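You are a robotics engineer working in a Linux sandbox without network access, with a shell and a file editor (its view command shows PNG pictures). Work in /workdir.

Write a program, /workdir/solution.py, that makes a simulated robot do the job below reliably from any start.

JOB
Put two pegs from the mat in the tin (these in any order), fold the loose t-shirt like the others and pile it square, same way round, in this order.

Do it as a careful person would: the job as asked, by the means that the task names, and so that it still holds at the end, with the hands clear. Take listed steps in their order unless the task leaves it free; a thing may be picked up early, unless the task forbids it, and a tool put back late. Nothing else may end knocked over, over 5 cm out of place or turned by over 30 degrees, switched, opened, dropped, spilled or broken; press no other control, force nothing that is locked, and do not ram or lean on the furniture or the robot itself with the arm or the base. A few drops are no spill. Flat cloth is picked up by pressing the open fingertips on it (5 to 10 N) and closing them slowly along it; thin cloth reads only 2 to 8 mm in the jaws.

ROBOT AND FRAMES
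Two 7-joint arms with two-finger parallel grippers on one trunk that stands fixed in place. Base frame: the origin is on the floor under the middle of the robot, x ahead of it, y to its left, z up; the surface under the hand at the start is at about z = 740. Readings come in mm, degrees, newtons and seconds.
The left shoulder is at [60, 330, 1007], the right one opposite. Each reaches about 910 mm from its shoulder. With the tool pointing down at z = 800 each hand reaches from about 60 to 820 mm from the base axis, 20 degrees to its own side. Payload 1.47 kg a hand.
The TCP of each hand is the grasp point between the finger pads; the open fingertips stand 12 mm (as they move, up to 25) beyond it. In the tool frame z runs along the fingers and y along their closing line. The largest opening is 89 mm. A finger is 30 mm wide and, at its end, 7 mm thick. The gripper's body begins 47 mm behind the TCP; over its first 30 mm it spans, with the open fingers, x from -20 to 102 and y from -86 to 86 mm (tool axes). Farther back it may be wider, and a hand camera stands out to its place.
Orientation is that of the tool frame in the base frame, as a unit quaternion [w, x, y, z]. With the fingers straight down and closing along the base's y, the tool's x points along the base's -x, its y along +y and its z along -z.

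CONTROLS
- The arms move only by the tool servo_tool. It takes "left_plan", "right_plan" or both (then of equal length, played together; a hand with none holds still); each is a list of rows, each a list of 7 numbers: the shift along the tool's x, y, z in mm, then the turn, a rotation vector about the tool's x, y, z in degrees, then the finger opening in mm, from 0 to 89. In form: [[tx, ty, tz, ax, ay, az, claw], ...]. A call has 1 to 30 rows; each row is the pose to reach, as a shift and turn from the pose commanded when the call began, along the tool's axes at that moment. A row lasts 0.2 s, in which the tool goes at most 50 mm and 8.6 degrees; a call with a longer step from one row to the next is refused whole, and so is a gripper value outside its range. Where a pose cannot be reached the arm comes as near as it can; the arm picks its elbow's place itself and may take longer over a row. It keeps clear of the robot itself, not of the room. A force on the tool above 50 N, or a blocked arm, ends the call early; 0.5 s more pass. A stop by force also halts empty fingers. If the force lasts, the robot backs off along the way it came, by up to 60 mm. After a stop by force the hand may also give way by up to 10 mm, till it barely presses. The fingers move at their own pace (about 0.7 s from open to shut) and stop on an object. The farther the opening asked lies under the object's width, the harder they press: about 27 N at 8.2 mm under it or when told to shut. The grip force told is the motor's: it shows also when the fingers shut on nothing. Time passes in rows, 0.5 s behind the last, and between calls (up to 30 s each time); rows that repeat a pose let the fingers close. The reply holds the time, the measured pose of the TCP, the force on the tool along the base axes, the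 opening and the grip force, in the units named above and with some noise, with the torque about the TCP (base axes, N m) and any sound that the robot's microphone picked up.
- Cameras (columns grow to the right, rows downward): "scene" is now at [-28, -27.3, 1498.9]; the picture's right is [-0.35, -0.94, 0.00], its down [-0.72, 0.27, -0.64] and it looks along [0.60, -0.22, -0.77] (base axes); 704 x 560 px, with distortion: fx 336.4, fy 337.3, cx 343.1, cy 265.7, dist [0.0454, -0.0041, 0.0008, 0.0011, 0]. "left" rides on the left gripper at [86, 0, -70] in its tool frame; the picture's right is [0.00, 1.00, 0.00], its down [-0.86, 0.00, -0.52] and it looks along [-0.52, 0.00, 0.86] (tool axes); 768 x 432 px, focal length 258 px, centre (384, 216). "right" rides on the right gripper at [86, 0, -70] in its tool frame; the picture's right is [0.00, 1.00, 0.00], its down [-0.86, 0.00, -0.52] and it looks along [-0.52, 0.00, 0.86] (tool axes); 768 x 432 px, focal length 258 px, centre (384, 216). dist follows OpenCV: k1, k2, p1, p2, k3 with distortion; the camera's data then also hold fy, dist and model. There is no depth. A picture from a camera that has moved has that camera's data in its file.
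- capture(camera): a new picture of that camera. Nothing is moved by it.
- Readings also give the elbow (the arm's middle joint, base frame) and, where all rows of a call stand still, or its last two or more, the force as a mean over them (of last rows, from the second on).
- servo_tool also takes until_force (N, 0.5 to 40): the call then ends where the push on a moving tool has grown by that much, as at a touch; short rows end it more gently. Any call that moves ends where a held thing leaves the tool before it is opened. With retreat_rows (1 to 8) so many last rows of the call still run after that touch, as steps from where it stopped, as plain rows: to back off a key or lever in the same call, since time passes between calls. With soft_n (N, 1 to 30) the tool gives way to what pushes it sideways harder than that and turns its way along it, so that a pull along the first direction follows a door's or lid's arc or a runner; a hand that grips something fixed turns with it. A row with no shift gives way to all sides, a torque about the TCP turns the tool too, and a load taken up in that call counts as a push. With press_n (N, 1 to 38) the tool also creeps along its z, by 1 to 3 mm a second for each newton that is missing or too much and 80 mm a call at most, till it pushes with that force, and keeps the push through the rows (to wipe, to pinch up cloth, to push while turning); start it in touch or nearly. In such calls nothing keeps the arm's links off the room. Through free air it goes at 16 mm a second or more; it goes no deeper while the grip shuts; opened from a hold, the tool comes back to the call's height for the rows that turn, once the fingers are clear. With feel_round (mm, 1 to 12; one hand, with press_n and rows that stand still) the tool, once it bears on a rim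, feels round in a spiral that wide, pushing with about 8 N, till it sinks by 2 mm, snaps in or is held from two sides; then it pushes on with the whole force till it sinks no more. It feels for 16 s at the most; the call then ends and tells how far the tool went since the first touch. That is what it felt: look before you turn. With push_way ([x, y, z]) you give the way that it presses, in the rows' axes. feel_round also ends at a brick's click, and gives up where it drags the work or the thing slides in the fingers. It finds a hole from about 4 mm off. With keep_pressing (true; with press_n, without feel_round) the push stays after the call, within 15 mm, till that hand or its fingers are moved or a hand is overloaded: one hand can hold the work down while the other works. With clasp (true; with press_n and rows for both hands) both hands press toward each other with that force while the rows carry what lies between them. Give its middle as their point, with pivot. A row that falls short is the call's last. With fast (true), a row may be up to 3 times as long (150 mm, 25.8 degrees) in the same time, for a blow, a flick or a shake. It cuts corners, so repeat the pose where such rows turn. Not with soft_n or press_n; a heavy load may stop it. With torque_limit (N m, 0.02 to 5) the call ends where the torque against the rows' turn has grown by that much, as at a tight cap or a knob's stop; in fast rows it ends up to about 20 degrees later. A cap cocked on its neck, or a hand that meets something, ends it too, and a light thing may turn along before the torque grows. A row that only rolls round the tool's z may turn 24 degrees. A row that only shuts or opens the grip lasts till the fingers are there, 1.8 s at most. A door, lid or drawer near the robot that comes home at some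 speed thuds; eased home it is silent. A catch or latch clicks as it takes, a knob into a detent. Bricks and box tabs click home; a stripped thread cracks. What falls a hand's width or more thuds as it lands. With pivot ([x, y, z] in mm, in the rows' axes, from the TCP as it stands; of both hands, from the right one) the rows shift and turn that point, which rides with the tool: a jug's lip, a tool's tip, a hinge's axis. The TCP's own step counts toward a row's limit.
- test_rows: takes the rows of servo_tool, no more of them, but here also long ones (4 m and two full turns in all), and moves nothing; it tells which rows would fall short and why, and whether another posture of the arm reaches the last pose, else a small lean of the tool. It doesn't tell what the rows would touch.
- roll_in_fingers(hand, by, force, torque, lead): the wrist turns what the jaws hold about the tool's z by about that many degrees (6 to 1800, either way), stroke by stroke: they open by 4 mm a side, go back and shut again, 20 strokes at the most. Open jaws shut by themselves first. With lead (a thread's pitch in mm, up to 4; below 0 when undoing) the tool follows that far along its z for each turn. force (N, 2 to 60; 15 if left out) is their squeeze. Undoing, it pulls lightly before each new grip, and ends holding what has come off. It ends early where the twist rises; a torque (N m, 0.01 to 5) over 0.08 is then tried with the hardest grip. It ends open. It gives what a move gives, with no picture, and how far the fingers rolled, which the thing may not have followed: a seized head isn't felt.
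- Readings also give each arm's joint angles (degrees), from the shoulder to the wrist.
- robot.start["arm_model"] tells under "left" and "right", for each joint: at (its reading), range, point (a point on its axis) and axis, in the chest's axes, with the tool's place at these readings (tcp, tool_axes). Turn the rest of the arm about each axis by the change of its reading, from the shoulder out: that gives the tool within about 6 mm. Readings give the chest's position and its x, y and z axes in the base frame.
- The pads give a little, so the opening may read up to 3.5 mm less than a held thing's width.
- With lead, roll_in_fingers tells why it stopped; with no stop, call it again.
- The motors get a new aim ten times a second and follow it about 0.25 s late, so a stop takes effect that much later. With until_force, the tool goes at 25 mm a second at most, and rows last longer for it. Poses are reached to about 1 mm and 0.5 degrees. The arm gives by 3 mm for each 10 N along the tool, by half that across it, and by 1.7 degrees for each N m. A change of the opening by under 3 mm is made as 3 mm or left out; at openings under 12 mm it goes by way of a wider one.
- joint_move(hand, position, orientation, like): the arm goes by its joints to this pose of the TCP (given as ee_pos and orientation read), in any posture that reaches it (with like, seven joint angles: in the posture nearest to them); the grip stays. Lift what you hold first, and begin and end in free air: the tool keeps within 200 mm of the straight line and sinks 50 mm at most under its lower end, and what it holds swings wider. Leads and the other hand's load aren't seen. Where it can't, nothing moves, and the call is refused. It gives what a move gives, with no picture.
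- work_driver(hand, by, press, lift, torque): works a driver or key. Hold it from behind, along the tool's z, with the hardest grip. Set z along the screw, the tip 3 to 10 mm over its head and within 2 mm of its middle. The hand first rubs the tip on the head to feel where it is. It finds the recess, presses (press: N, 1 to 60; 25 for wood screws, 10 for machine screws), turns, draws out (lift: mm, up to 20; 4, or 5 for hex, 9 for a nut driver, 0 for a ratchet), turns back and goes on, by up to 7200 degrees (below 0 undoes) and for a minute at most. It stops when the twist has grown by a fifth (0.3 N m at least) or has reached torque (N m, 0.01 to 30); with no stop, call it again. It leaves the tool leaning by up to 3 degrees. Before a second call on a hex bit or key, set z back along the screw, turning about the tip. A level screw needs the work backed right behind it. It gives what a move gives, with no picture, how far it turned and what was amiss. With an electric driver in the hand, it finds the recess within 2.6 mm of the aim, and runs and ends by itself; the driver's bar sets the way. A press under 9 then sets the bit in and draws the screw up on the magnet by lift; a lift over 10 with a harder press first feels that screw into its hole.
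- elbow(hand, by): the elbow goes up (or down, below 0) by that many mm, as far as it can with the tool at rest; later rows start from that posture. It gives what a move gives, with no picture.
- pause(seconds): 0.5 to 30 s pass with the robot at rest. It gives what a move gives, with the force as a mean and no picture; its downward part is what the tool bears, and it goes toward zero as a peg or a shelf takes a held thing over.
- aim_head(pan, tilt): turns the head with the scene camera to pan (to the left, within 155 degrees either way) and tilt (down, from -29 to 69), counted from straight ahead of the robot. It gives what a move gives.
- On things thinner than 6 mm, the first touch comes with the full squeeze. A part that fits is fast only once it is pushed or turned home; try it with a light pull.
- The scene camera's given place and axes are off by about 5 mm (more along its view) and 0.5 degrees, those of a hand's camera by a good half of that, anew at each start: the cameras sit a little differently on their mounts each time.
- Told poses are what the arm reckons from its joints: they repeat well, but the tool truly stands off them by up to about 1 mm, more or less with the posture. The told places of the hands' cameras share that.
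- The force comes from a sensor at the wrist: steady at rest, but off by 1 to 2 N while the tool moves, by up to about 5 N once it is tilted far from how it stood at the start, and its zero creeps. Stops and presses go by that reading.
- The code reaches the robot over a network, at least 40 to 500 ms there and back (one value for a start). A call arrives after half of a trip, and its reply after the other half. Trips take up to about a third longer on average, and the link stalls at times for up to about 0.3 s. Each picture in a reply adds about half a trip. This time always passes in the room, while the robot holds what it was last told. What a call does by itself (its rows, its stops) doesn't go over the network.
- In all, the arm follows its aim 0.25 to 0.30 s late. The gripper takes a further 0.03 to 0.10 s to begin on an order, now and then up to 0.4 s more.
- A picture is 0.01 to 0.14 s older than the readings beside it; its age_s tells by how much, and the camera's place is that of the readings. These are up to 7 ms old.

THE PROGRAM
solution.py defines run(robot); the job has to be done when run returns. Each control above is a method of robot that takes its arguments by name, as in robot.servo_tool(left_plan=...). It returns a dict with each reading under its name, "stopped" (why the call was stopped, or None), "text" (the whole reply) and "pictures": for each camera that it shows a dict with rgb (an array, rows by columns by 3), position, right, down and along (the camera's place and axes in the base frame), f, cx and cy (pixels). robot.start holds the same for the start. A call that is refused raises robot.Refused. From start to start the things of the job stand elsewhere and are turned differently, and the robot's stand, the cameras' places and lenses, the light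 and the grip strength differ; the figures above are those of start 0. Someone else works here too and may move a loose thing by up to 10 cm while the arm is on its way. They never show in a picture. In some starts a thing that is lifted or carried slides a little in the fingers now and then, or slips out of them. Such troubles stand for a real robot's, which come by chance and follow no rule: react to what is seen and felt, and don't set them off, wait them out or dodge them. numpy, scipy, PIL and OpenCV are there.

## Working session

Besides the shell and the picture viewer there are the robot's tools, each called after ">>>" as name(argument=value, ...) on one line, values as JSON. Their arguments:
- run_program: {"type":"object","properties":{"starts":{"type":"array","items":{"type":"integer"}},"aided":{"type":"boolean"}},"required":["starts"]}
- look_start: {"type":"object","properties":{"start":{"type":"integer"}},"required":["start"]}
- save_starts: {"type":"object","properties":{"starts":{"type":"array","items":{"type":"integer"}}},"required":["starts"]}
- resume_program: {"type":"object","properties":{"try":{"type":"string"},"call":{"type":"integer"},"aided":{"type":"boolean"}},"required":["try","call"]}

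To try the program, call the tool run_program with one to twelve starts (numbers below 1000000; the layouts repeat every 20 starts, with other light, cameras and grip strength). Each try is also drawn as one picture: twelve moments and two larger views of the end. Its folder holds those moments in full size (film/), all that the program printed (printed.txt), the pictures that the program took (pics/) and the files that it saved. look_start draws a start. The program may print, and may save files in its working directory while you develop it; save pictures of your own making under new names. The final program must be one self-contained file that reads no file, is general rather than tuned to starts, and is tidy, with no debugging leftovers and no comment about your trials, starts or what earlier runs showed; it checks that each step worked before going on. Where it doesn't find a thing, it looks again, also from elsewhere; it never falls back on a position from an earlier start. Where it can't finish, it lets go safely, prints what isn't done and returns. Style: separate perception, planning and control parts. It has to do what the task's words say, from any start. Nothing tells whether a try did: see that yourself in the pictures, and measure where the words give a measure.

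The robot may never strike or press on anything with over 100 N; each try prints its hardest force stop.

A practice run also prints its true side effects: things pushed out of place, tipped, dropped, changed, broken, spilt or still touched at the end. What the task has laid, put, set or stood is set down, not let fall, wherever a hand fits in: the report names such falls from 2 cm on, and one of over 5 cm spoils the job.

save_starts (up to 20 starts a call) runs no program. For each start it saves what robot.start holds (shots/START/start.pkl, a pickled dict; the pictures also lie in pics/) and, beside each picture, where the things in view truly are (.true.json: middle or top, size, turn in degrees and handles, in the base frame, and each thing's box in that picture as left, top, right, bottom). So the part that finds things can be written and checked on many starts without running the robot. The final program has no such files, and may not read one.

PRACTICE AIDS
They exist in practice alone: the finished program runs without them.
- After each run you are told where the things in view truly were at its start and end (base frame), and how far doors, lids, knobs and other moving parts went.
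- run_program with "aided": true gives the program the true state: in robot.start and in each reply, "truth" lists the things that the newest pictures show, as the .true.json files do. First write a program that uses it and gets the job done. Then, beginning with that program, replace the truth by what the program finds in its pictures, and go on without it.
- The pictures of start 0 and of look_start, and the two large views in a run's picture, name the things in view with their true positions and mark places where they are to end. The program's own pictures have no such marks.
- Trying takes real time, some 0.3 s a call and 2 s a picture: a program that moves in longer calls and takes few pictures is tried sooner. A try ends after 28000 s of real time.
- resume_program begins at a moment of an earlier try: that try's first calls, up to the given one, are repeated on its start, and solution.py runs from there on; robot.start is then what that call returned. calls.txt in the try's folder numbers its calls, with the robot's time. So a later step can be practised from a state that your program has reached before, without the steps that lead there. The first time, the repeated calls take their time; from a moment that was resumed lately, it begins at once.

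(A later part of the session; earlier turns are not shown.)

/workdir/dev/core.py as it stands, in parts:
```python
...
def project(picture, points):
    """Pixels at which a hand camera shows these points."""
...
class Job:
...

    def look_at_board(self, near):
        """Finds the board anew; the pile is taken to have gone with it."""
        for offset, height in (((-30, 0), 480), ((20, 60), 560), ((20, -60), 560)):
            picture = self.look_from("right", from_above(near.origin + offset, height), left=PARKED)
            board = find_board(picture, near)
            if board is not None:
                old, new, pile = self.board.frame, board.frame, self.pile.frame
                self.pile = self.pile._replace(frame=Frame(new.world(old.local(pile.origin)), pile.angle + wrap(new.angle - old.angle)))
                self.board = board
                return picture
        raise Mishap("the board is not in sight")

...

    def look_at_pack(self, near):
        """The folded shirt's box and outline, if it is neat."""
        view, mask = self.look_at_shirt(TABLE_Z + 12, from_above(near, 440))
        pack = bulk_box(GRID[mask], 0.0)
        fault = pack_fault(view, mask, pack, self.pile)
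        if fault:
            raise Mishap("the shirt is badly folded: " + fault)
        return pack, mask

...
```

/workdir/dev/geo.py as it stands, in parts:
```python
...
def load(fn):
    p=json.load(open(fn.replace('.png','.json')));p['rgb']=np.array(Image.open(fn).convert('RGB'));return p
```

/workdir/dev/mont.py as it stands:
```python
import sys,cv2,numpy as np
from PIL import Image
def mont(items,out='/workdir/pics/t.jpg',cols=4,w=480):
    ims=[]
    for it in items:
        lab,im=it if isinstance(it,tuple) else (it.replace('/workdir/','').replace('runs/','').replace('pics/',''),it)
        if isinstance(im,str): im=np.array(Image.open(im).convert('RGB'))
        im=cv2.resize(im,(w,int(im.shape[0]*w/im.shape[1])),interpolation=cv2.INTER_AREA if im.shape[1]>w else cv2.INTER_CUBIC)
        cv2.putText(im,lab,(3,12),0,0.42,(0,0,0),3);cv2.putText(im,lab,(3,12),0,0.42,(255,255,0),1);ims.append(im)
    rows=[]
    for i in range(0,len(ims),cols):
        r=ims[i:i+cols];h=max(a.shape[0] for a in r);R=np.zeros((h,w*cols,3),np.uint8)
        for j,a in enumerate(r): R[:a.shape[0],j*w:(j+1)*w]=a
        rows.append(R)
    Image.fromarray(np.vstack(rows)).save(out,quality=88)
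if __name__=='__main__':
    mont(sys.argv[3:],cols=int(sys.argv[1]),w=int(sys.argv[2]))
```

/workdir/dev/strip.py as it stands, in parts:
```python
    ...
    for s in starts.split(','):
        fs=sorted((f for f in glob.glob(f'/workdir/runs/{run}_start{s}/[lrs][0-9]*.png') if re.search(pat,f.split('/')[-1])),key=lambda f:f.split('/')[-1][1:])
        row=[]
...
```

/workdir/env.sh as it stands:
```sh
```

>>> run_program(starts=[61,64,67,72], aided=true)

```text
start 61: the program ran to its end; ended at 293 s after 160 calls; force stops 0; side effects: te tee is still touched; picture: runs/018_start61/film.png
truly, at the start (base frame, mm): peg middle [388.0, 16.0, 756.0], turned -123.0 degrees; tin top [546.0, -48.0, 752.0], turned -112.0 degrees; peg middle [444.0, -7.0, 756.0], turned -98.0 degrees; green t-shirt middle [524.0, -365.0, 775.0], its own corners (two of the hem, then the upper outer ends) [[443.0, -360.0, 742.0], [519.0, -342.0, 741.0], [541.0, -463.0, 741.0], [463.0, -292.0, 743.0]], the middle of its top edge [615.0, -418.0, 741.0], 17% lying open; tin middle [546.0, -48.0, 768.0], turned -112.0 degrees; mat middle [481.0, -22.0, 744.0], turned -112.0 degrees
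truly, at the end (base frame, mm): peg middle [559.0, -57.0, 760.0], turned -111.0 degrees; tin top [546.0, -48.0, 752.0], turned -112.0 degrees; peg middle [524.0, -42.0, 760.0], turned -111.0 degrees; green t-shirt middle [510.0, -376.0, 747.0], its own corners (two of the hem, then the upper outer ends) [[754.0, -291.0, 750.0], [757.0, -470.0, 744.0], [354.0, -520.0, 743.0], [379.0, -327.0, 750.0]], the middle of its top edge [300.0, -363.0, 742.0], 66% lying open; folded green t-shirt middle [486.0, -780.0, 758.0], turned -97.0 degrees; cream linen board middle [483.0, -777.0, 744.0], turned -96.0 degrees; folded green t-shirt middle [477.0, -779.0, 779.0], turned -94.0 degrees; mat middle [481.0, -22.0, 744.0], turned -112.0 degrees; tin middle [546.0, -48.0, 768.0], turned -112.0 degrees
, **options)
    ~~~~~~~~~~~~~~~^^^^^^^^^^^^^^^^^^
  File "/workdir/dev/core.py", line 852, in pinch
    raise Mishap("the %s hand caught no cloth" % hand)
core.Mishap: the right hand caught no cloth

start 64: the program ran to its end; ended at 321 s after 158 calls; force stops 0; side effects: none; picture: runs/018_start64/film.png
truly, at the start (base frame, mm): peg middle [388.0, -92.0, 756.0], turned -72.0 degrees; tin top [537.0, -11.0, 752.0], turned -61.0 degrees; peg middle [441.0, -64.0, 756.0], turned -47.0 degrees; green t-shirt middle [506.0, -385.0, 775.0], its own corners (two of the hem, then the upper outer ends) [[587.0, -390.0, 742.0], [511.0, -408.0, 741.0], [489.0, -287.0, 741.0], [567.0, -458.0, 743.0]], the middle of its top edge [415.0, -332.0, 741.0], 17% lying open; tin middle [537.0, -11.0, 768.0], turned -61.0 degrees; mat middle [476.0, -45.0, 744.0], turned -61.0 degrees
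truly, at the end (base frame, mm): peg middle [553.0, 2.0, 760.0], turned -62.0 degrees; tin top [538.0, -12.0, 752.0], turned -61.0 degrees; peg middle [520.0, -17.0, 760.0], turned -62.0 degrees; green t-shirt middle [503.0, -750.0, 802.0], its own corners (two of the hem, then the upper outer ends) [[615.0, -668.0, 803.0], [597.0, -859.0, 745.0], [514.0, -767.0, 794.0], [471.0, -681.0, 794.0]], the middle of its top edge [602.0, -750.0, 795.0], 32% lying open; tin middle [538.0, -12.0, 768.0], turned -61.0 degrees; mat middle [477.0, -46.0, 744.0], turned -61.0 degrees; folded green t-shirt middle [514.0, -740.0, 779.0], turned -80.0 degrees; folded green t-shirt middle [526.0, -728.0, 758.0], turned -83.0 degrees; cream linen board middle [519.0, -737.0, 744.0], turned -82.0 degrees

start 67: the program ran to its end; ended at 352 s after 178 calls; force stops 0; side effects: none; picture: runs/018_start67/film.png
truly, at the start (base frame, mm): peg middle [492.0, 16.0, 756.0], turned -68.0 degrees; tin top [601.0, 32.0, 752.0], turned -82.0 degrees; peg middle [432.0, 8.0, 756.0], turned -93.0 degrees; green t-shirt middle [506.0, -385.0, 775.0], its own corners (two of the hem, then the upper outer ends) [[587.0, -389.0, 742.0], [511.0, -408.0, 741.0], [490.0, -287.0, 741.0], [567.0, -458.0, 743.0]], the middle of its top edge [415.0, -332.0, 741.0], 17% lying open; mat middle [531.0, 22.0, 744.0], turned -82.0 degrees; tin middle [601.0, 32.0, 768.0], turned -82.0 degrees
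truly, at the end (base frame, mm): peg middle [616.0, 32.0, 760.0], turned -82.0 degrees; tin top [601.0, 32.0, 752.0], turned -82.0 degrees; peg middle [578.0, 27.0, 760.0], turned -81.0 degrees; green t-shirt middle [486.0, -769.0, 799.0], its own corners (two of the hem, then the upper outer ends) [[650.0, -700.0, 750.0], [535.0, -926.0, 750.0], [440.0, -784.0, 803.0], [496.0, -732.0, 799.0]], the middle of its top edge [568.0, -833.0, 797.0], 34% lying open; mat middle [531.0, 22.0, 744.0], turned -82.0 degrees; tin middle [601.0, 32.0, 768.0], turned -82.0 degrees; folded green t-shirt middle [497.0, -769.0, 779.0], turned -110.0 degrees; folded green t-shirt middle [507.0, -768.0, 758.0], turned -112.0 degrees; cream linen board middle [502.0, -767.0, 744.0], turned -112.0 degrees

start 72: the program ran to its end; ended at 328 s after 176 calls; force stops 0; side effects: none; picture: runs/018_start72/film.png
truly, at the start (base frame, mm): peg middle [382.0, -42.0, 756.0], turned -91.0 degrees; tin top [549.0, -13.0, 752.0], turned -80.0 degrees; peg middle [441.0, -32.0, 756.0], turned -66.0 degrees; green t-shirt middle [524.0, -365.0, 775.0], its own corners (two of the hem, then the upper outer ends) [[444.0, -360.0, 742.0], [519.0, -342.0, 741.0], [541.0, -463.0, 741.0], [463.0, -292.0, 743.0]], the middle of its top edge [615.0, -418.0, 741.0], 17% lying open; mat middle [480.0, -25.0, 744.0], turned -80.0 degrees; tin middle [549.0, -13.0, 768.0], turned -80.0 degrees; folded green t-shirt middle [520.0, -820.0, 779.0], turned -74.0 degrees
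truly, at the end (base frame, mm): peg middle [561.0, -17.0, 760.0], turned -78.0 degrees; tin top [544.0, -21.0, 752.0], turned -76.0 degrees; peg middle [523.0, -25.0, 760.0], turned -76.0 degrees; green t-shirt middle [509.0, -823.0, 798.0], its own corners (two of the hem, then the upper outer ends) [[570.0, -636.0, 742.0], [648.0, -872.0, 801.0], [490.0, -897.0, 794.0], [554.0, -776.0, 795.0]], the middle of its top edge [617.0, -821.0, 800.0], 35% lying open; mat middle [477.0, -36.0, 744.0], turned -77.0 degrees; tin middle [544.0, -21.0, 768.0], turned -76.0 degrees; folded green t-shirt middle [520.0, -826.0, 779.0], turned -73.0 degrees; cream linen board middle [524.0, -821.0, 744.0], turned -74.0 degrees
```

```bash
cd /workdir; . ./env.sh; for s in 61 64 67 72; do echo == $s; grep "PRINT\|FAULT\|PILE\|END" runs/018_start$s/log.txt | cut -c1-420; done; python3 dev/strip.py 018 61,64,67,72 '^r.*(spread)' 8 250 pad; cp pics/t.jpg pics/a.jpg; python3 dev/strip.py 018 61,64,67,72 '^r.*(fold_sides|shoulders)' 8 250 pad
```

```text
== 61
[2819|293.4|c160] END
== 64
[1599|217.2|c111]   FAULT None (F(580,-328,0.0),228.6,236.7) [6. 2. 6. 2.]
[1713|228.7|c117]   FAULT None (F(762,-326,-4.3),227.3,238.0) [6. 1. 8. 2.]
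[1762|249.2|c128]   FAULT None (F(762,-327,-4.3),226.7,237.5) [6. 1. 8. 2.]
[2286|320.6|c158]   PILE it hangs over the pile's edge (F(513,-740,8.5),206.0,227.6,785.0) [12. 24. 35.  4.] {'name': 'green t-shirt', 'centre': [503.0, -750.0, 802.0], 'corners': [[391.0, -644.0, 802.0], [421.0, -876.0, 797.0], [619.0, -856.0, 759.0], [621.0, -614.0, 792.0]], 'top_z': 837.0, 'own_corners': [[615.0, -668.0, 803.0], [597.0, -859.0, 745.0], [514.0, -767.0, 794.0], [471.0, -681.0, 794.0]], 'lies_open': 
[2286|320.6|c158] END
== 67
[1494|209.3|c110] PRINT Taking the shoulders again: the left hand caught no cloth
[1767|234.9|c124]   FAULT it measures 275 by 235 mm (F(600,-324,-0.9),275.3,234.6) [4. 6. 8. 4.]
[1864|246.3|c130]   FAULT it measures 276 by 235 mm (F(761,-327,0.0),275.5,234.7) [5. 4. 7. 4.]
[1947|279.6|c148]   FAULT it measures 273 by 235 mm (F(761,-326,0.0),273.5,234.7) [5. 2. 9. 6.]
[2510|351.3|c178]   PILE it hangs over the pile's edge (F(494,-768,-21.7),204.6,226.6,785.9) [25. 15. 30.  0.] {'name': 'green t-shirt', 'centre': [486.0, -769.0, 799.0], 'corners': [[359.0, -850.0, 791.0], [535.0, -926.0, 750.0], [654.0, -694.0, 758.0], [449.0, -626.0, 794.0]], 'top_z': 834.0, 'own_corners': [[650.0, -700.0, 750.0], [535.0, -926.0, 750.0], [440.0, -784.0, 803.0], [496.0, -732.0, 799.0]], 'lies_open'
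[2510|351.3|c178] END
== 72
[1665|226.0|c127]   FAULT it measures 247 by 232 mm (F(584,-345,-1.4),246.9,232.2) [ 5. 13.  3.  2.]
[1762|236.2|c133]   FAULT it measures 248 by 233 mm (F(761,-328,-2.4),247.7,232.9) [ 5. 13.  3.  1.]
[1809|255.4|c145]   FAULT it measures 248 by 233 mm (F(761,-328,-2.0),247.6,233.5) [ 5. 13.  3.  2.]
[2428|328.1|c176]   PILE it hangs over the pile's edge (F(521,-820,16.0),206.0,228.0,785.0) [48. 21. 20.  8.] {'name': 'green t-shirt', 'centre': [509.0, -823.0, 798.0], 'corners': [[382.0, -740.0, 789.0], [442.0, -962.0, 799.0], [658.0, -902.0, 776.0], [570.0, -636.0, 742.0]], 'top_z': 840.0, 'own_corners': [[570.0, -636.0, 742.0], [648.0, -872.0, 801.0], [490.0, -897.0, 794.0], [554.0, -776.0, 795.0]], 'lies_open':
[2428|328.1|c176] END
```

View /workdir/pics/a.jpg

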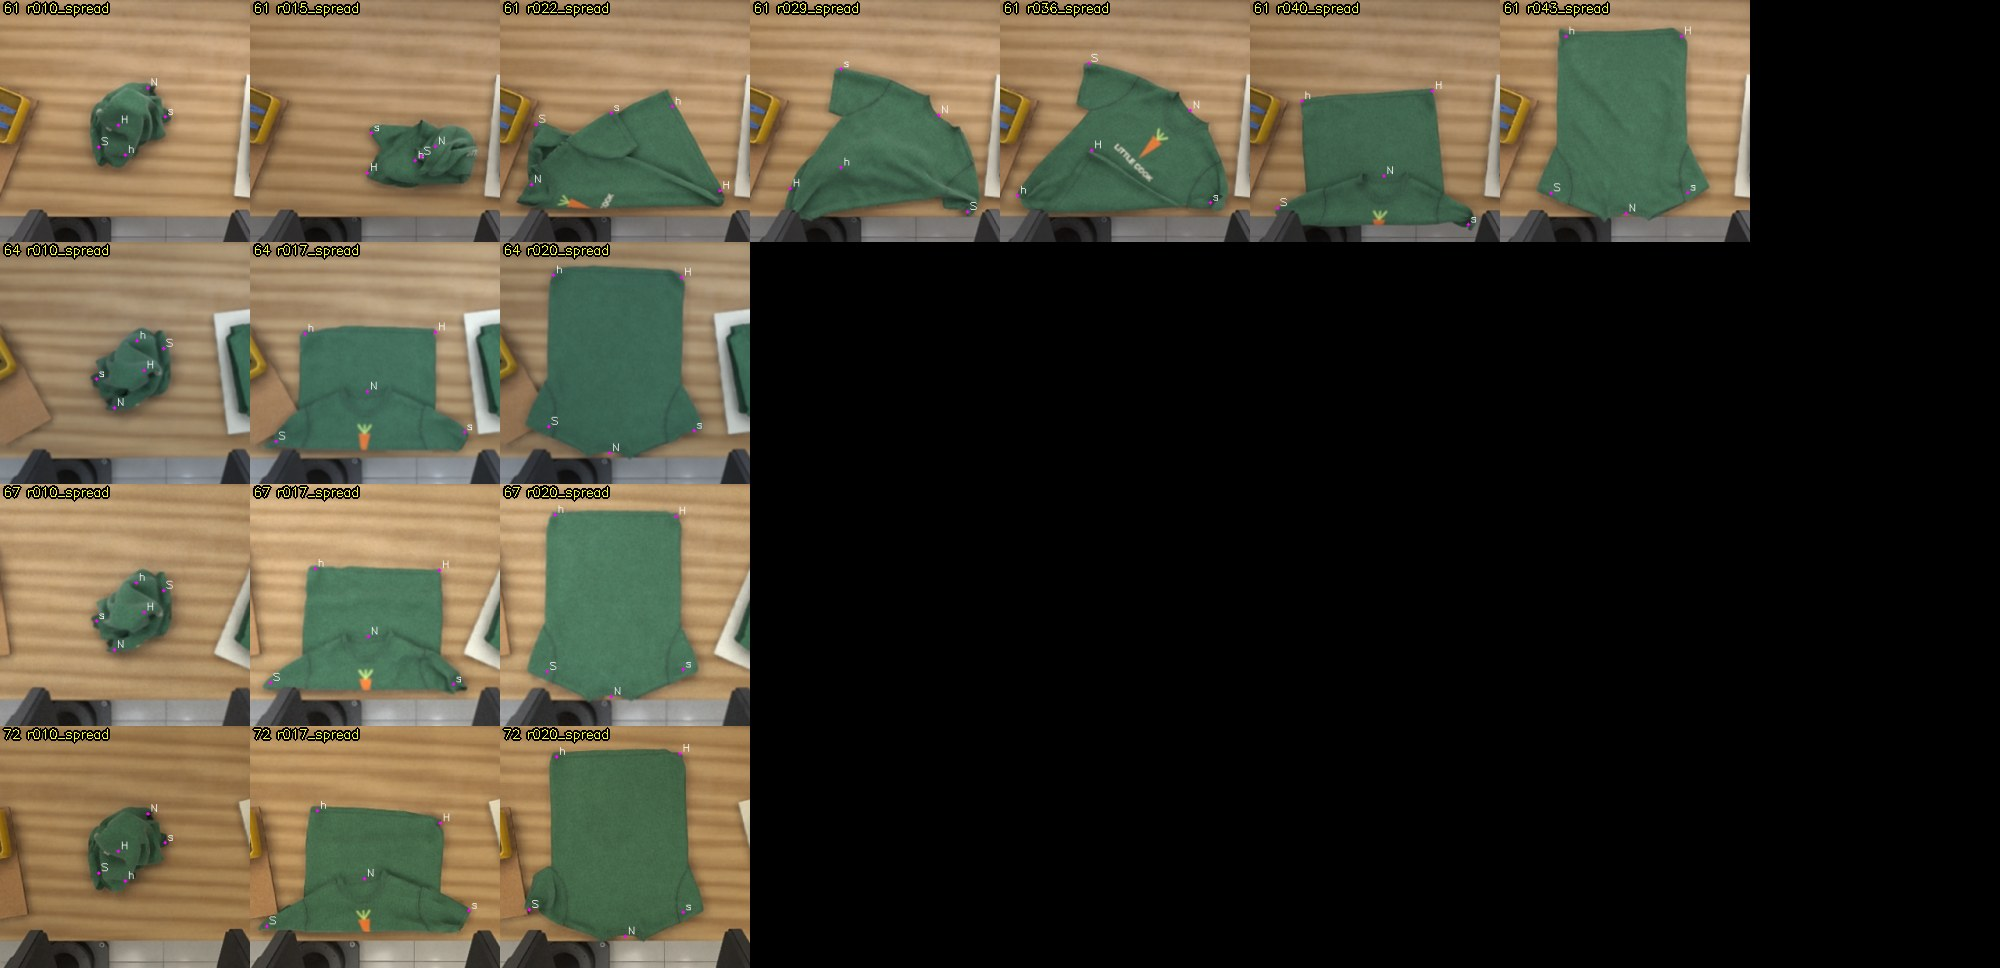

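View /workdir/pics/t.jpg

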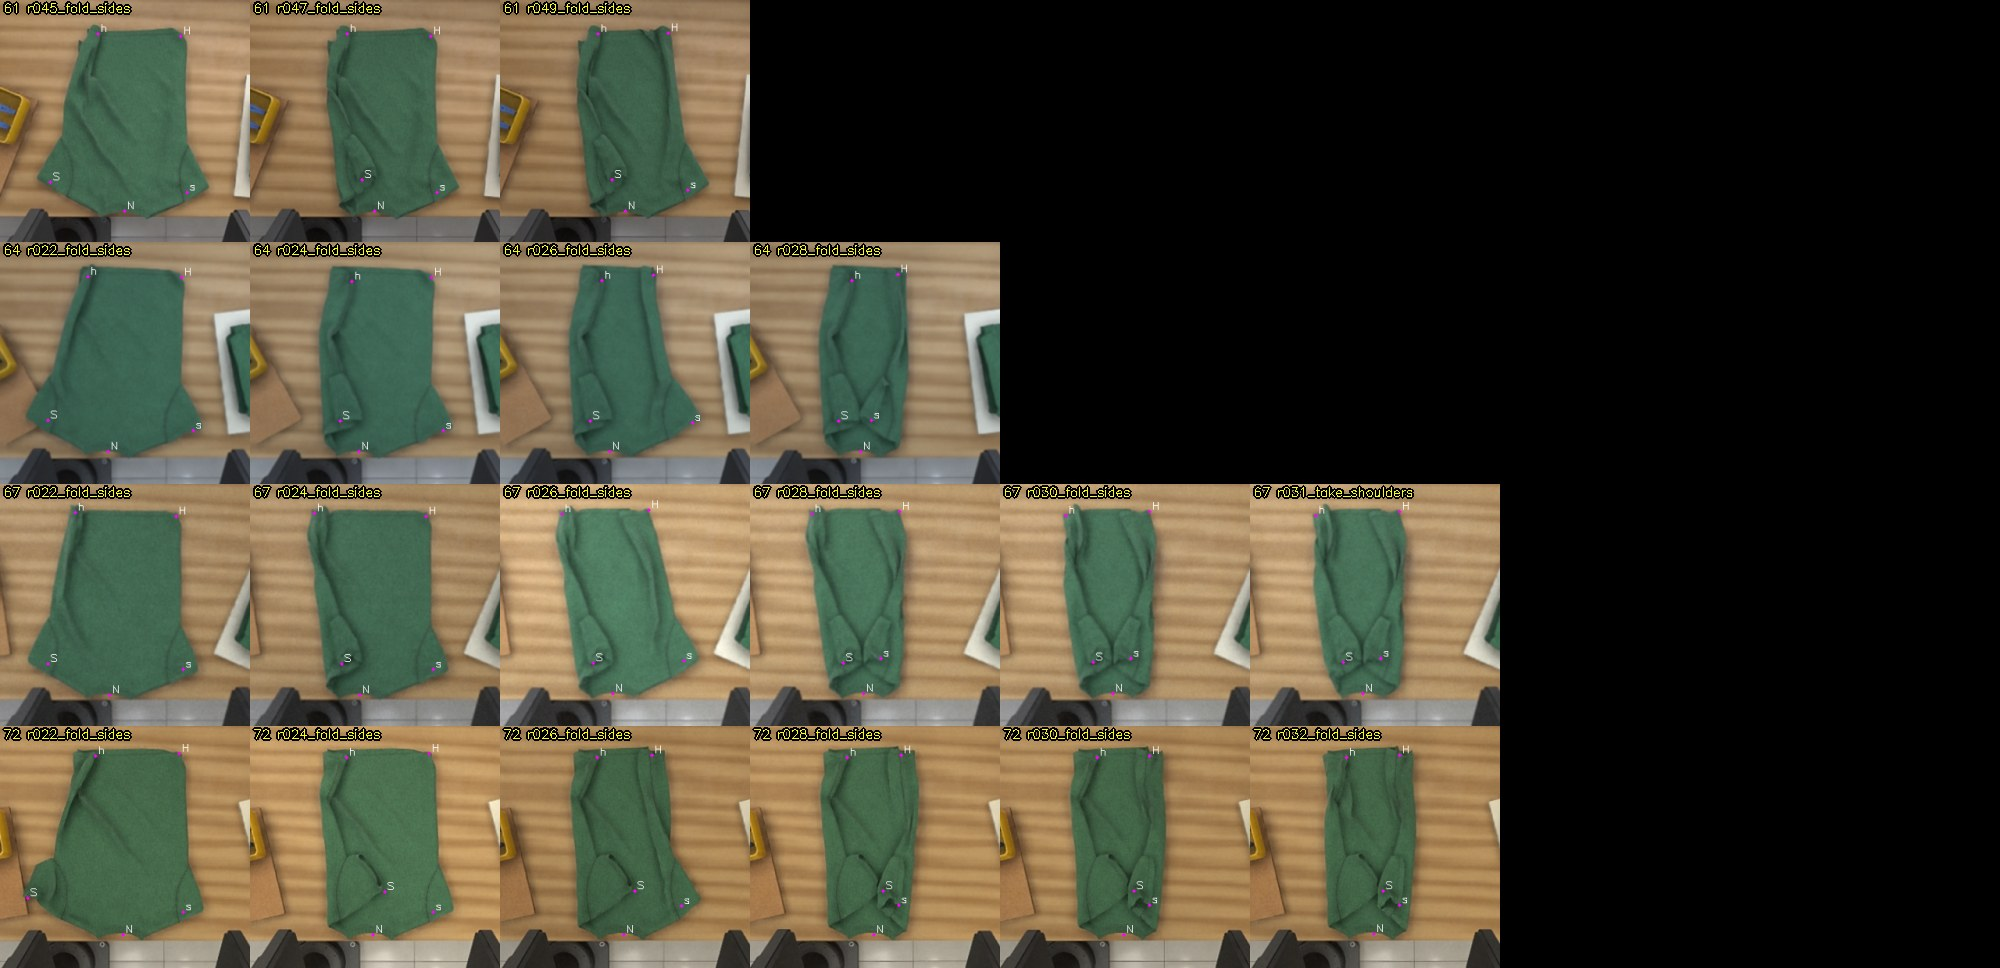

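```bash
cd /workdir; . ./env.sh; cat > tmp/v1.py <<'E'
import glob,sys
from core import *
from geo import load
from mont import mont
def zoom(f,R=170,S=3,z=None,Rx=None):
    p=load(f);t=p['truth'];c=np.array(t['centre']);z=z or c[2]+4
    Rx=Rx or R
    xs=c[0]+np.arange(Rx,-Rx,-1/1.4);ys=c[1]+np.arange(R,-R,-1/1.4);X,Y=np.meshgrid(xs,ys,indexing='ij')
    px=project(p,np.stack([X,Y,np.full_like(X,z)],-1)).astype(np.float32)
    im=cv2.remap(p['rgb'],px,None,cv2.INTER_CUBIC);im=np.clip(im*(125/np.median(im[...,1])),0,255).astype(np.uint8)
    for q,l in zip(t['own_corners']+[t['neck']],'hHsSN'):
        a=(int((ys[0]-q[1])*1.4),int((xs[0]-q[0])*1.4));cv2.circle(im,a,2,(255,0,255),-1);cv2.putText(im,l+str(int(q[2]-740)),a,0,0.45,(255,255,255),1)
    return (f.split('runs/')[1].replace('_start',':')[:-4],im)
if __name__=='__main__':
    run=sys.argv[1];it=[]
    for s in sys.argv[2].split(','):
        d=f'/workdir/runs/{run}_start{s}/';g=lambda pat:sorted(glob.glob(d+f'r*{pat}*.png'))
        row=[zoom(g('fold_sides')[-1],Rx=255)] if g('fold_sides') else []
        if g('look_at_pack'): row+=[zoom(g('look_at_pack')[0])]
        b=[f for f in g('look_at_board') if load(f)['truth']['centre'][2]>775]
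        row+=[zoom(f) for f in b[:1]+b[1:][-1:]]
        it+=row+[('',np.zeros((10,390,3),np.uint8))]*(4-len(row))
    mont(it,cols=4,w=int(sys.argv[3]) if len(sys.argv)>3 else 400)
E
python3 tmp/v1.py 018 64,67,72 440
```

```text
(no output)
```

View /workdir/pics/t.jpg

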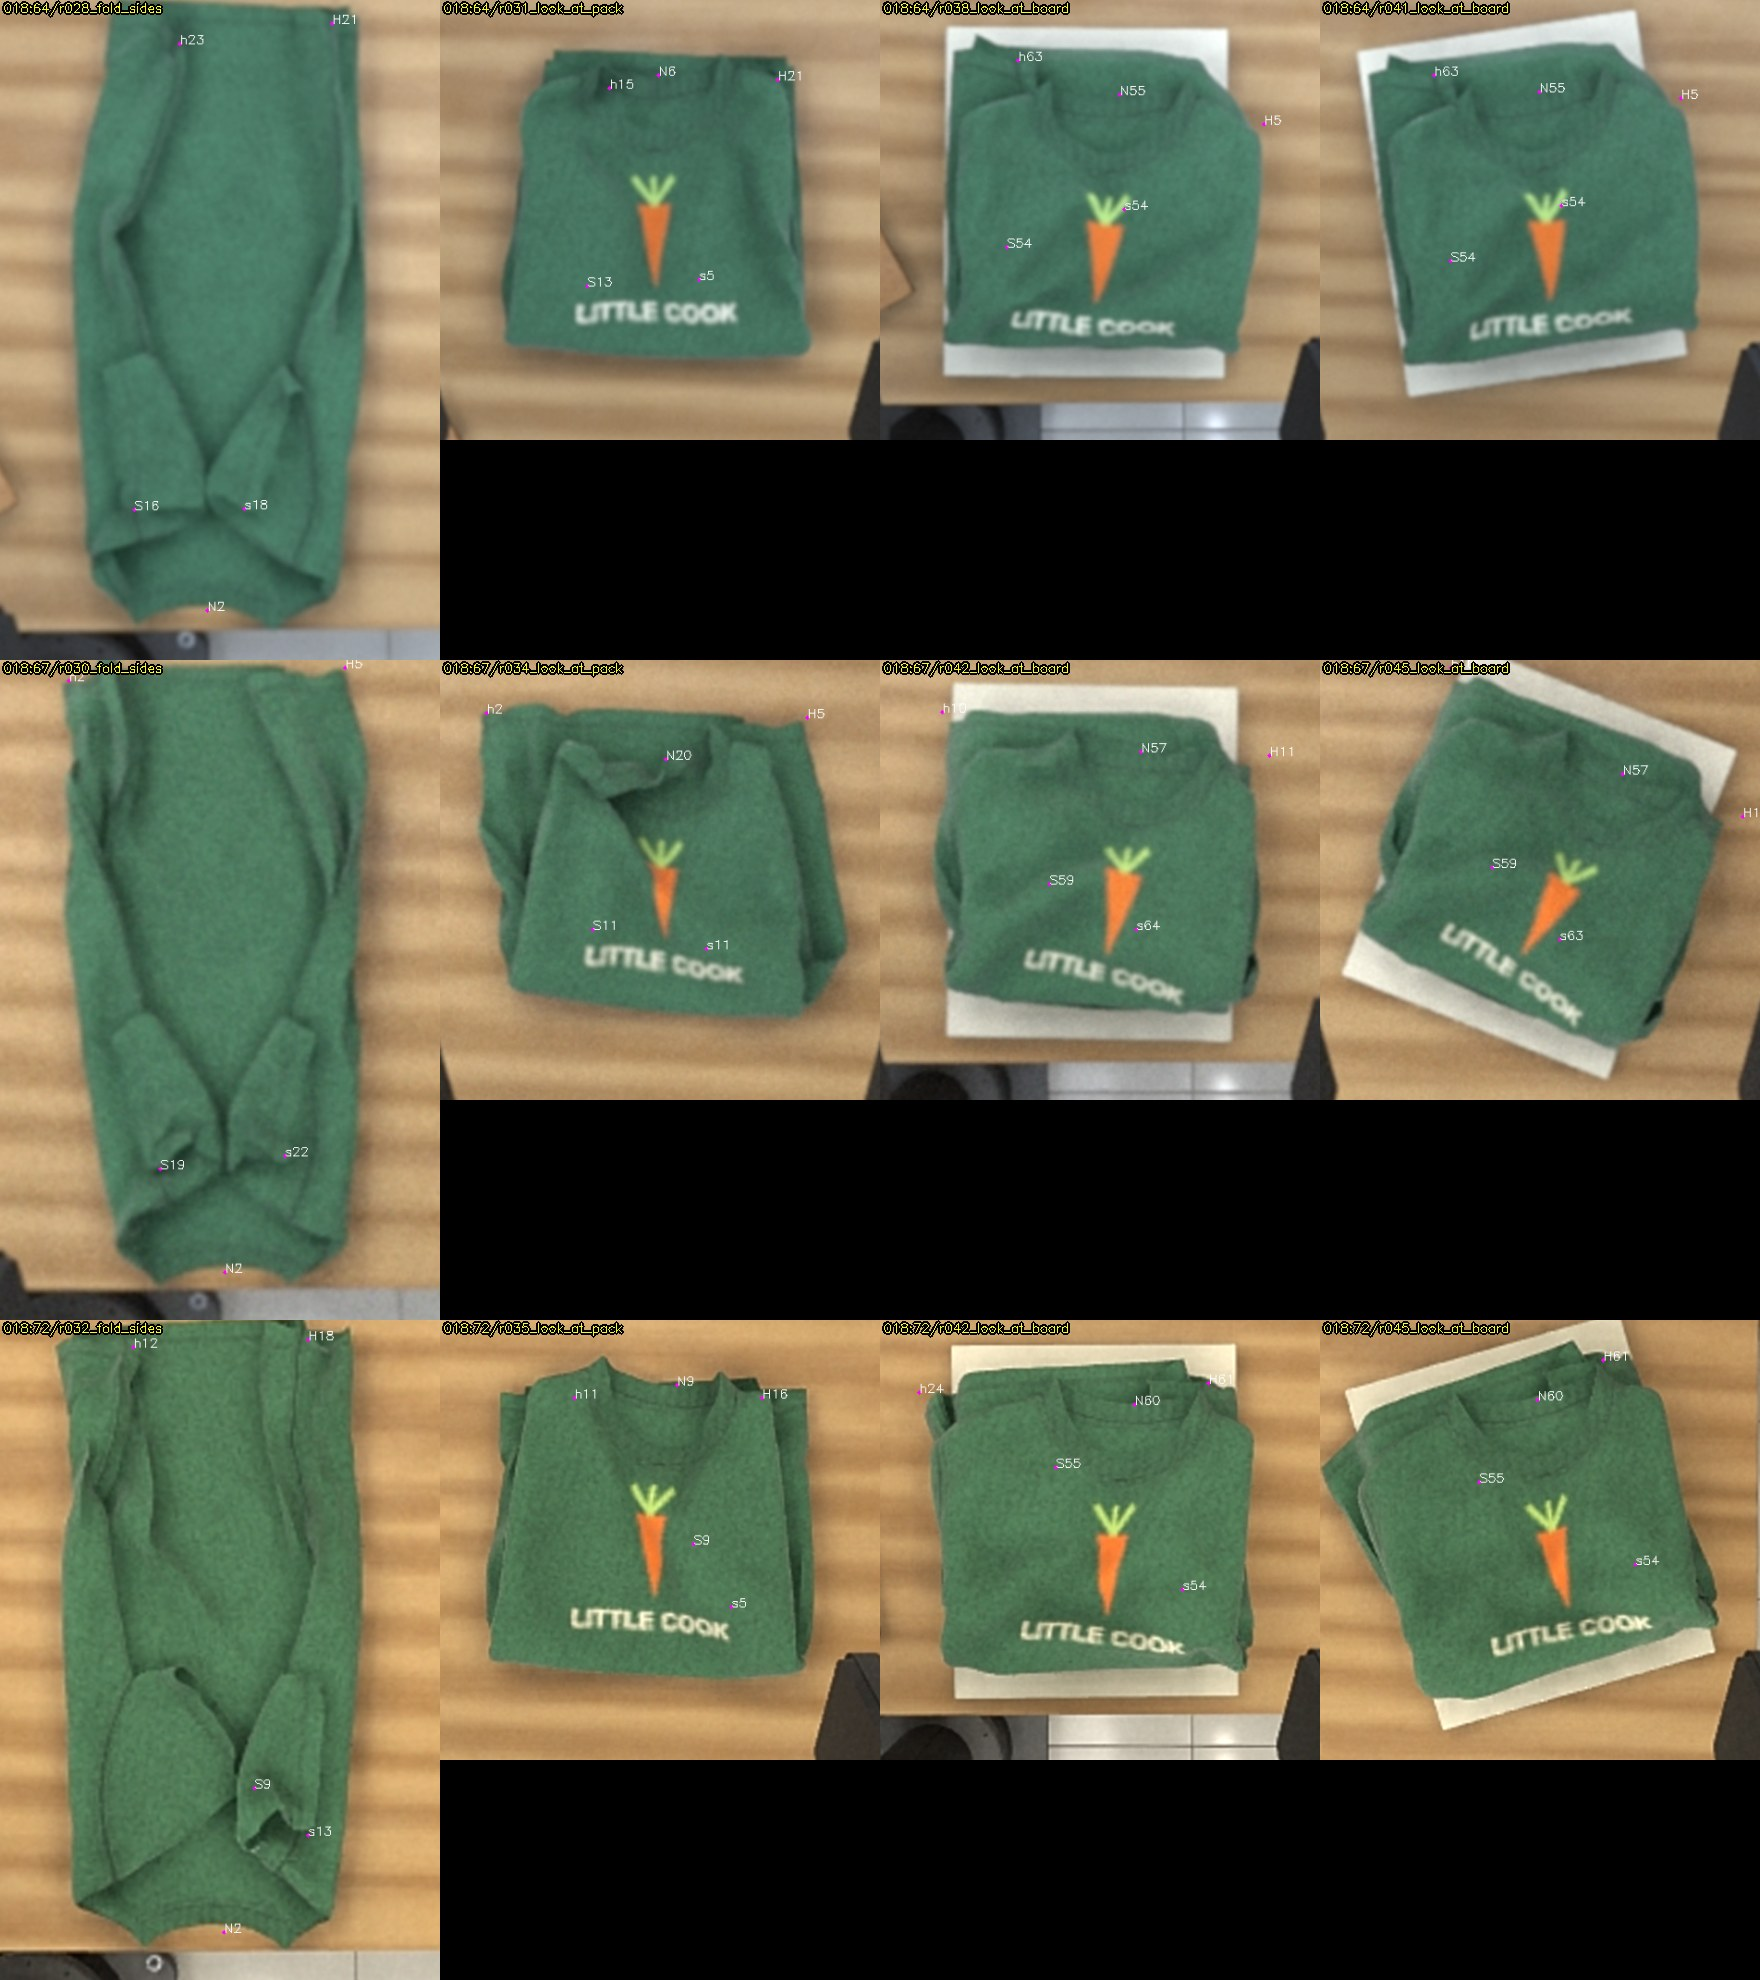

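```bash
cd /workdir; ls; wc -l parts/*.py
```

```text
dev
env.sh
parts
pics
runs
shots
sim
solution.py
stamps
start0
tmp
  118 parts/1_geometry.py
  362 parts/2_perception.py
  224 parts/3_planning.py
  157 parts/4_control.py
  518 parts/5_job.py
 1379 total
```

```bash
cd /workdir; cat parts/1_*.py; cat solution.py; cat dev/spy.py
```

```text
"""Puts two pegs in the tin, then spreads, folds and piles the loose t-shirt.

Lengths are in mm, angles in degrees, places in the robot's base frame.
"""
import contextlib
import math
from collections import namedtuple

import cv2
import numpy as np
from scipy import ndimage
from scipy.spatial.transform import Rotation

HANDS = ("left", "right")
SIDE = {"left": 1.0, "right": -1.0}
SHOULDER = {"left": np.array([60.0, 330.0, 1007.0]), "right": np.array([60.0, -330.0, 1007.0])}
TABLE_Z = 740.0
TABLE_NEAR, TABLE_LEFT, TABLE_RIGHT = 280.0, 175.0, -1020.0
BOARD_TOP = 8.0
TIN_RIM = 48.0
PEG_TOP = 22.0
PEG_SIZE = np.array([18.0, 74.0])

# Half of a flat t-shirt as (u, v): u runs across it, v from the top of the collar to the hem.
SHIRT_HALF = np.array([(0, 17), (20, 15), (40, 9), (57, 0), (148, 43), (268, 120), (216, 214), (177, 204),
                       (174, 490), (0, 490)], float)
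NECK, SLEEVE_TIP, SLEEVE_FOOT, ARMPIT, HEM_END = SHIRT_HALF[[3, 5, 6, 7, 8]]
LEAVES_V, PRINT_V = 84.0, 118.0


class Mishap(Exception):
    """A step did not go as planned, so the scene has to be looked at again."""


# ------------------------------------------------------------------ geometry

def unit(v):
    v = np.asarray(v, float)
    return v / max(np.linalg.norm(v), 1e-9)


def length(v):
    return float(np.linalg.norm(v))


def way(angle):
    return np.array([math.cos(math.radians(angle)), math.sin(math.radians(angle))])


def heading(v):
    return math.degrees(math.atan2(v[1], v[0]))


def wrap(angle, period=360.0):
    return (angle + period / 2) % period - period / 2


def across(v):
    return np.array([-v[1], v[0]])


def at(xy, z):
    return np.array([xy[0], xy[1], z], float)


def nearest(points, place):
    return points[np.argmin(np.linalg.norm(points - place, axis=1))]


class Frame:
    """A place and a heading on the table: v runs along the heading, u to its left."""

    def __init__(self, origin, angle):
        self.origin, self.angle = np.asarray(origin, float), float(angle)
        self.v = way(angle)
        self.u = across(self.v)

    def world(self, uv):
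        return self.origin + np.asarray(uv, float) @ np.array([self.u, self.v])

    def local(self, xy):
        return (np.asarray(xy, float) - self.origin) @ np.array([self.u, self.v]).T


Box = namedtuple("Box", "frame width depth")


def box_corners(box, margin=0.0):
    half = np.array([box.width / 2 + margin, box.depth / 2 + margin])
    return box.frame.world(half * [(-1, -1), (1, -1), (1, 1), (-1, 1)])


def gap_to(box, points):
    """How far points lie outside a box."""
    beyond = np.abs(box.frame.local(points)) - (box.width / 2, box.depth / 2)
    return np.linalg.norm(np.maximum(beyond, 0), axis=-1)


def bounding_box(points, near_angle=None):
    """Smallest rectangle round the points, headed along its long side or nearest to a given angle."""
    centre, (depth, width), angle = cv2.minAreaRect(np.asarray(points, np.float32))
    turns = int(width > depth) if near_angle is None else round((near_angle - angle) / 90.0)
    if turns % 2:
        depth, width = width, depth
    return Box(Frame(centre, wrap(angle + 90.0 * turns)), width, depth)


def bulk_box(points, near_angle):
    """The rectangle that the points fill, leaving out small ends that stick out."""
    def box_at(angle):
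        frame = Frame((0, 0), angle)
        low, high = np.percentile(frame.local(points), [1, 99], axis=0)
        return Box(Frame(frame.world((low + high) / 2), wrap(angle)), *((high - low) / 0.98))

    rough = bounding_box(points, near_angle).frame.angle
    return min((box_at(rough + turn) for turn in np.arange(-15, 15.1, 0.5)), key=lambda box: box.width * box.depth)


import sys
def exp(spy,core):
    real=core.pack_fault
    def fault(view,mask,pack,pile):
        spy.log('  FAULT',real(view,mask,pack,pile),spy.show(pack),core.overhang(mask,pack).round())
    core.pack_fault=fault
    real2=core.pile_fault
    def fault2(view,mask,pile):
        spy.log('  PILE',real2(view,mask,pile),spy.show(pile),core.overhang(mask,pile).round(),spy.truth)
    core.pile_fault=fault2
    job=core.Job(spy)
    try: job.run()
    finally:
        spy.log('ALL',[(t['name'][:9],t.get('centre'),t.get('yaw')) for t in spy.all])
def run(robot):
    sys.path.insert(0,'/workdir/dev')
    import spy
    spy.main(robot,exp,limit=3300)
"""dev wrapper: logs calls, saves pictures with truth"""
import os,sys,time,json,traceback,builtins
import numpy as np
from PIL import Image
class Spy:
    def __init__(s,robot,core,scene=True,limit=4000):
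        s.r=robot;s.start=robot.start;s.Refused=robot.Refused;s.core=core;s.t0=time.time();s.f=open('log.txt','a',buffering=1)
        s.n=0;s.calls=0;s.last=robot.start;s.truth=None;s.things={};s.scene=scene;s.limit=limit;s.see(robot.start)
        d=os.getcwd();s.id=int(d.split('start')[-1].split('_')[0]) if 'start' in d else 0
        core.print=lambda *a:s.log('PRINT',*a)
    def see(s,r):
        for t in r.get('truth') or []:
            if t['name']=='green t-shirt': s.truth=t
        s.all=r.get('truth')
    def log(s,*a): print(f'[{time.time()-s.t0:.0f}|{s.last["time"]}|c{s.calls}]',*a,file=s.f)
    def where(s):
        st=[f for f in traceback.extract_stack() if f.filename.endswith('core.py')]
        names=[f.name for f in st if f.name not in('move','picture','run','look_from')]
        return '.'.join(names[-2:])
    def brief(s,r,hands):
        o=[]
        for h in hands:
            o.append(f"{h[0]} {np.round(r[h+'_ee_pos']).astype(int).tolist()} gap {r[h+'_finger_gap']} F {r[h+'_ft_force']} q {[round(q) for q in r[h+'_joint angles']]};".replace(', ',','))
        return o+[(r['stopped'] or '')[:90]]+[l[:170] for l in r['text'].split('\n') if 'reach' in l or 'sound' in l or 'heard' in l]
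    def servo_tool(s,**k):
        if time.time()-s.t0>s.limit: raise TimeoutError
        r=s.last=s.r.servo_tool(**k);s.calls+=1;s.see(r);hs=[h for h in('left','right') if h+'_plan' in k]
        s.log(s.where(),len(k[hs[0]+'_plan']),*[a for a in k if 'plan' not in a and a!='push_way'],*s.brief(r,hs))
        if s.scene and 'peg' not in s.where() and 'press_n' not in k and any(k[h+'_plan'][-1][6]==0 for h in hs): s.capture(camera='scene')
        return r
    def joint_move(s,**k):
        r=s.last=s.r.joint_move(**k);s.calls+=1;s.log('joint',*s.brief(r,[k['hand']]));return r
    def capture(s,camera):
        r=s.r.capture(camera=camera);s.calls+=1;s.see(r);s.n+=1;p=r['pictures'][camera];tag=s.where().split('.')
        tag=tag[-1] if tag[-1] not in('look_at_shirt','let_go','pinch') else tag[0]
        name=f'{camera[0]}{s.n:03d}_{tag}'
        Image.fromarray(p['rgb']).save(name+'.png',compress_level=1)
        json.dump({**{k:(v.tolist() if hasattr(v,'tolist') else v) for k,v in p.items() if k!='rgb'},'truth':s.truth,'all':s.all,'call':s.calls},open(name+'.json','w'))
        t=s.truth
        if camera!='scene': s.log('  pic',name,*([np.array(t['own_corners']+[t['neck']]).astype(int).tolist(),t['lies_open'],t['top_z']] if t else []))
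        return r
    def __getattr__(s,n): return getattr(s.r,n)
    def watch(s,*names):
        def show(v):
            if isinstance(v,s.core.Frame): return f'F({v.origin[0]:.0f},{v.origin[1]:.0f},{v.angle:.1f})'
            if isinstance(v,np.ndarray): return 'mask' if v.size>9 else str(v.round(1).tolist())
            if isinstance(v,dict): return '{'+','.join(f'{a}:{show(b)}' for a,b in v.items())+'}'
            if isinstance(v,(tuple,list)): return '('+','.join(show(a) for a in v)+')'
            return f'{v:.1f}' if isinstance(v,(float,np.floating)) else str(v)
        s.show=show
        for n in names:
            def wrap(f,n=n):
                def g(*a,**k):
                    v=f(*a,**k);s.log('  =',n,show(v));return v
                return g
            if hasattr(s.core,n): setattr(s.core,n,wrap(getattr(s.core,n)))
def main(robot,fn,**k):
    sys.path.insert(0,'/workdir/dev')
    import core
    spy=Spy(robot,core,**k)
    spy.watch('find_tin','find_pegs','find_folded','find_flank','find_hem','find_body','shoulder_grips','pack_grips','find_board','sleeve_grips','hem_grips','left_reach','is_face_up','lay_line','crossing','side_fold')
    try: fn(spy,core)
    except BaseException: spy.log(traceback.format_exc());print(traceback.format_exc()[-200:])
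    spy.log('END')
```

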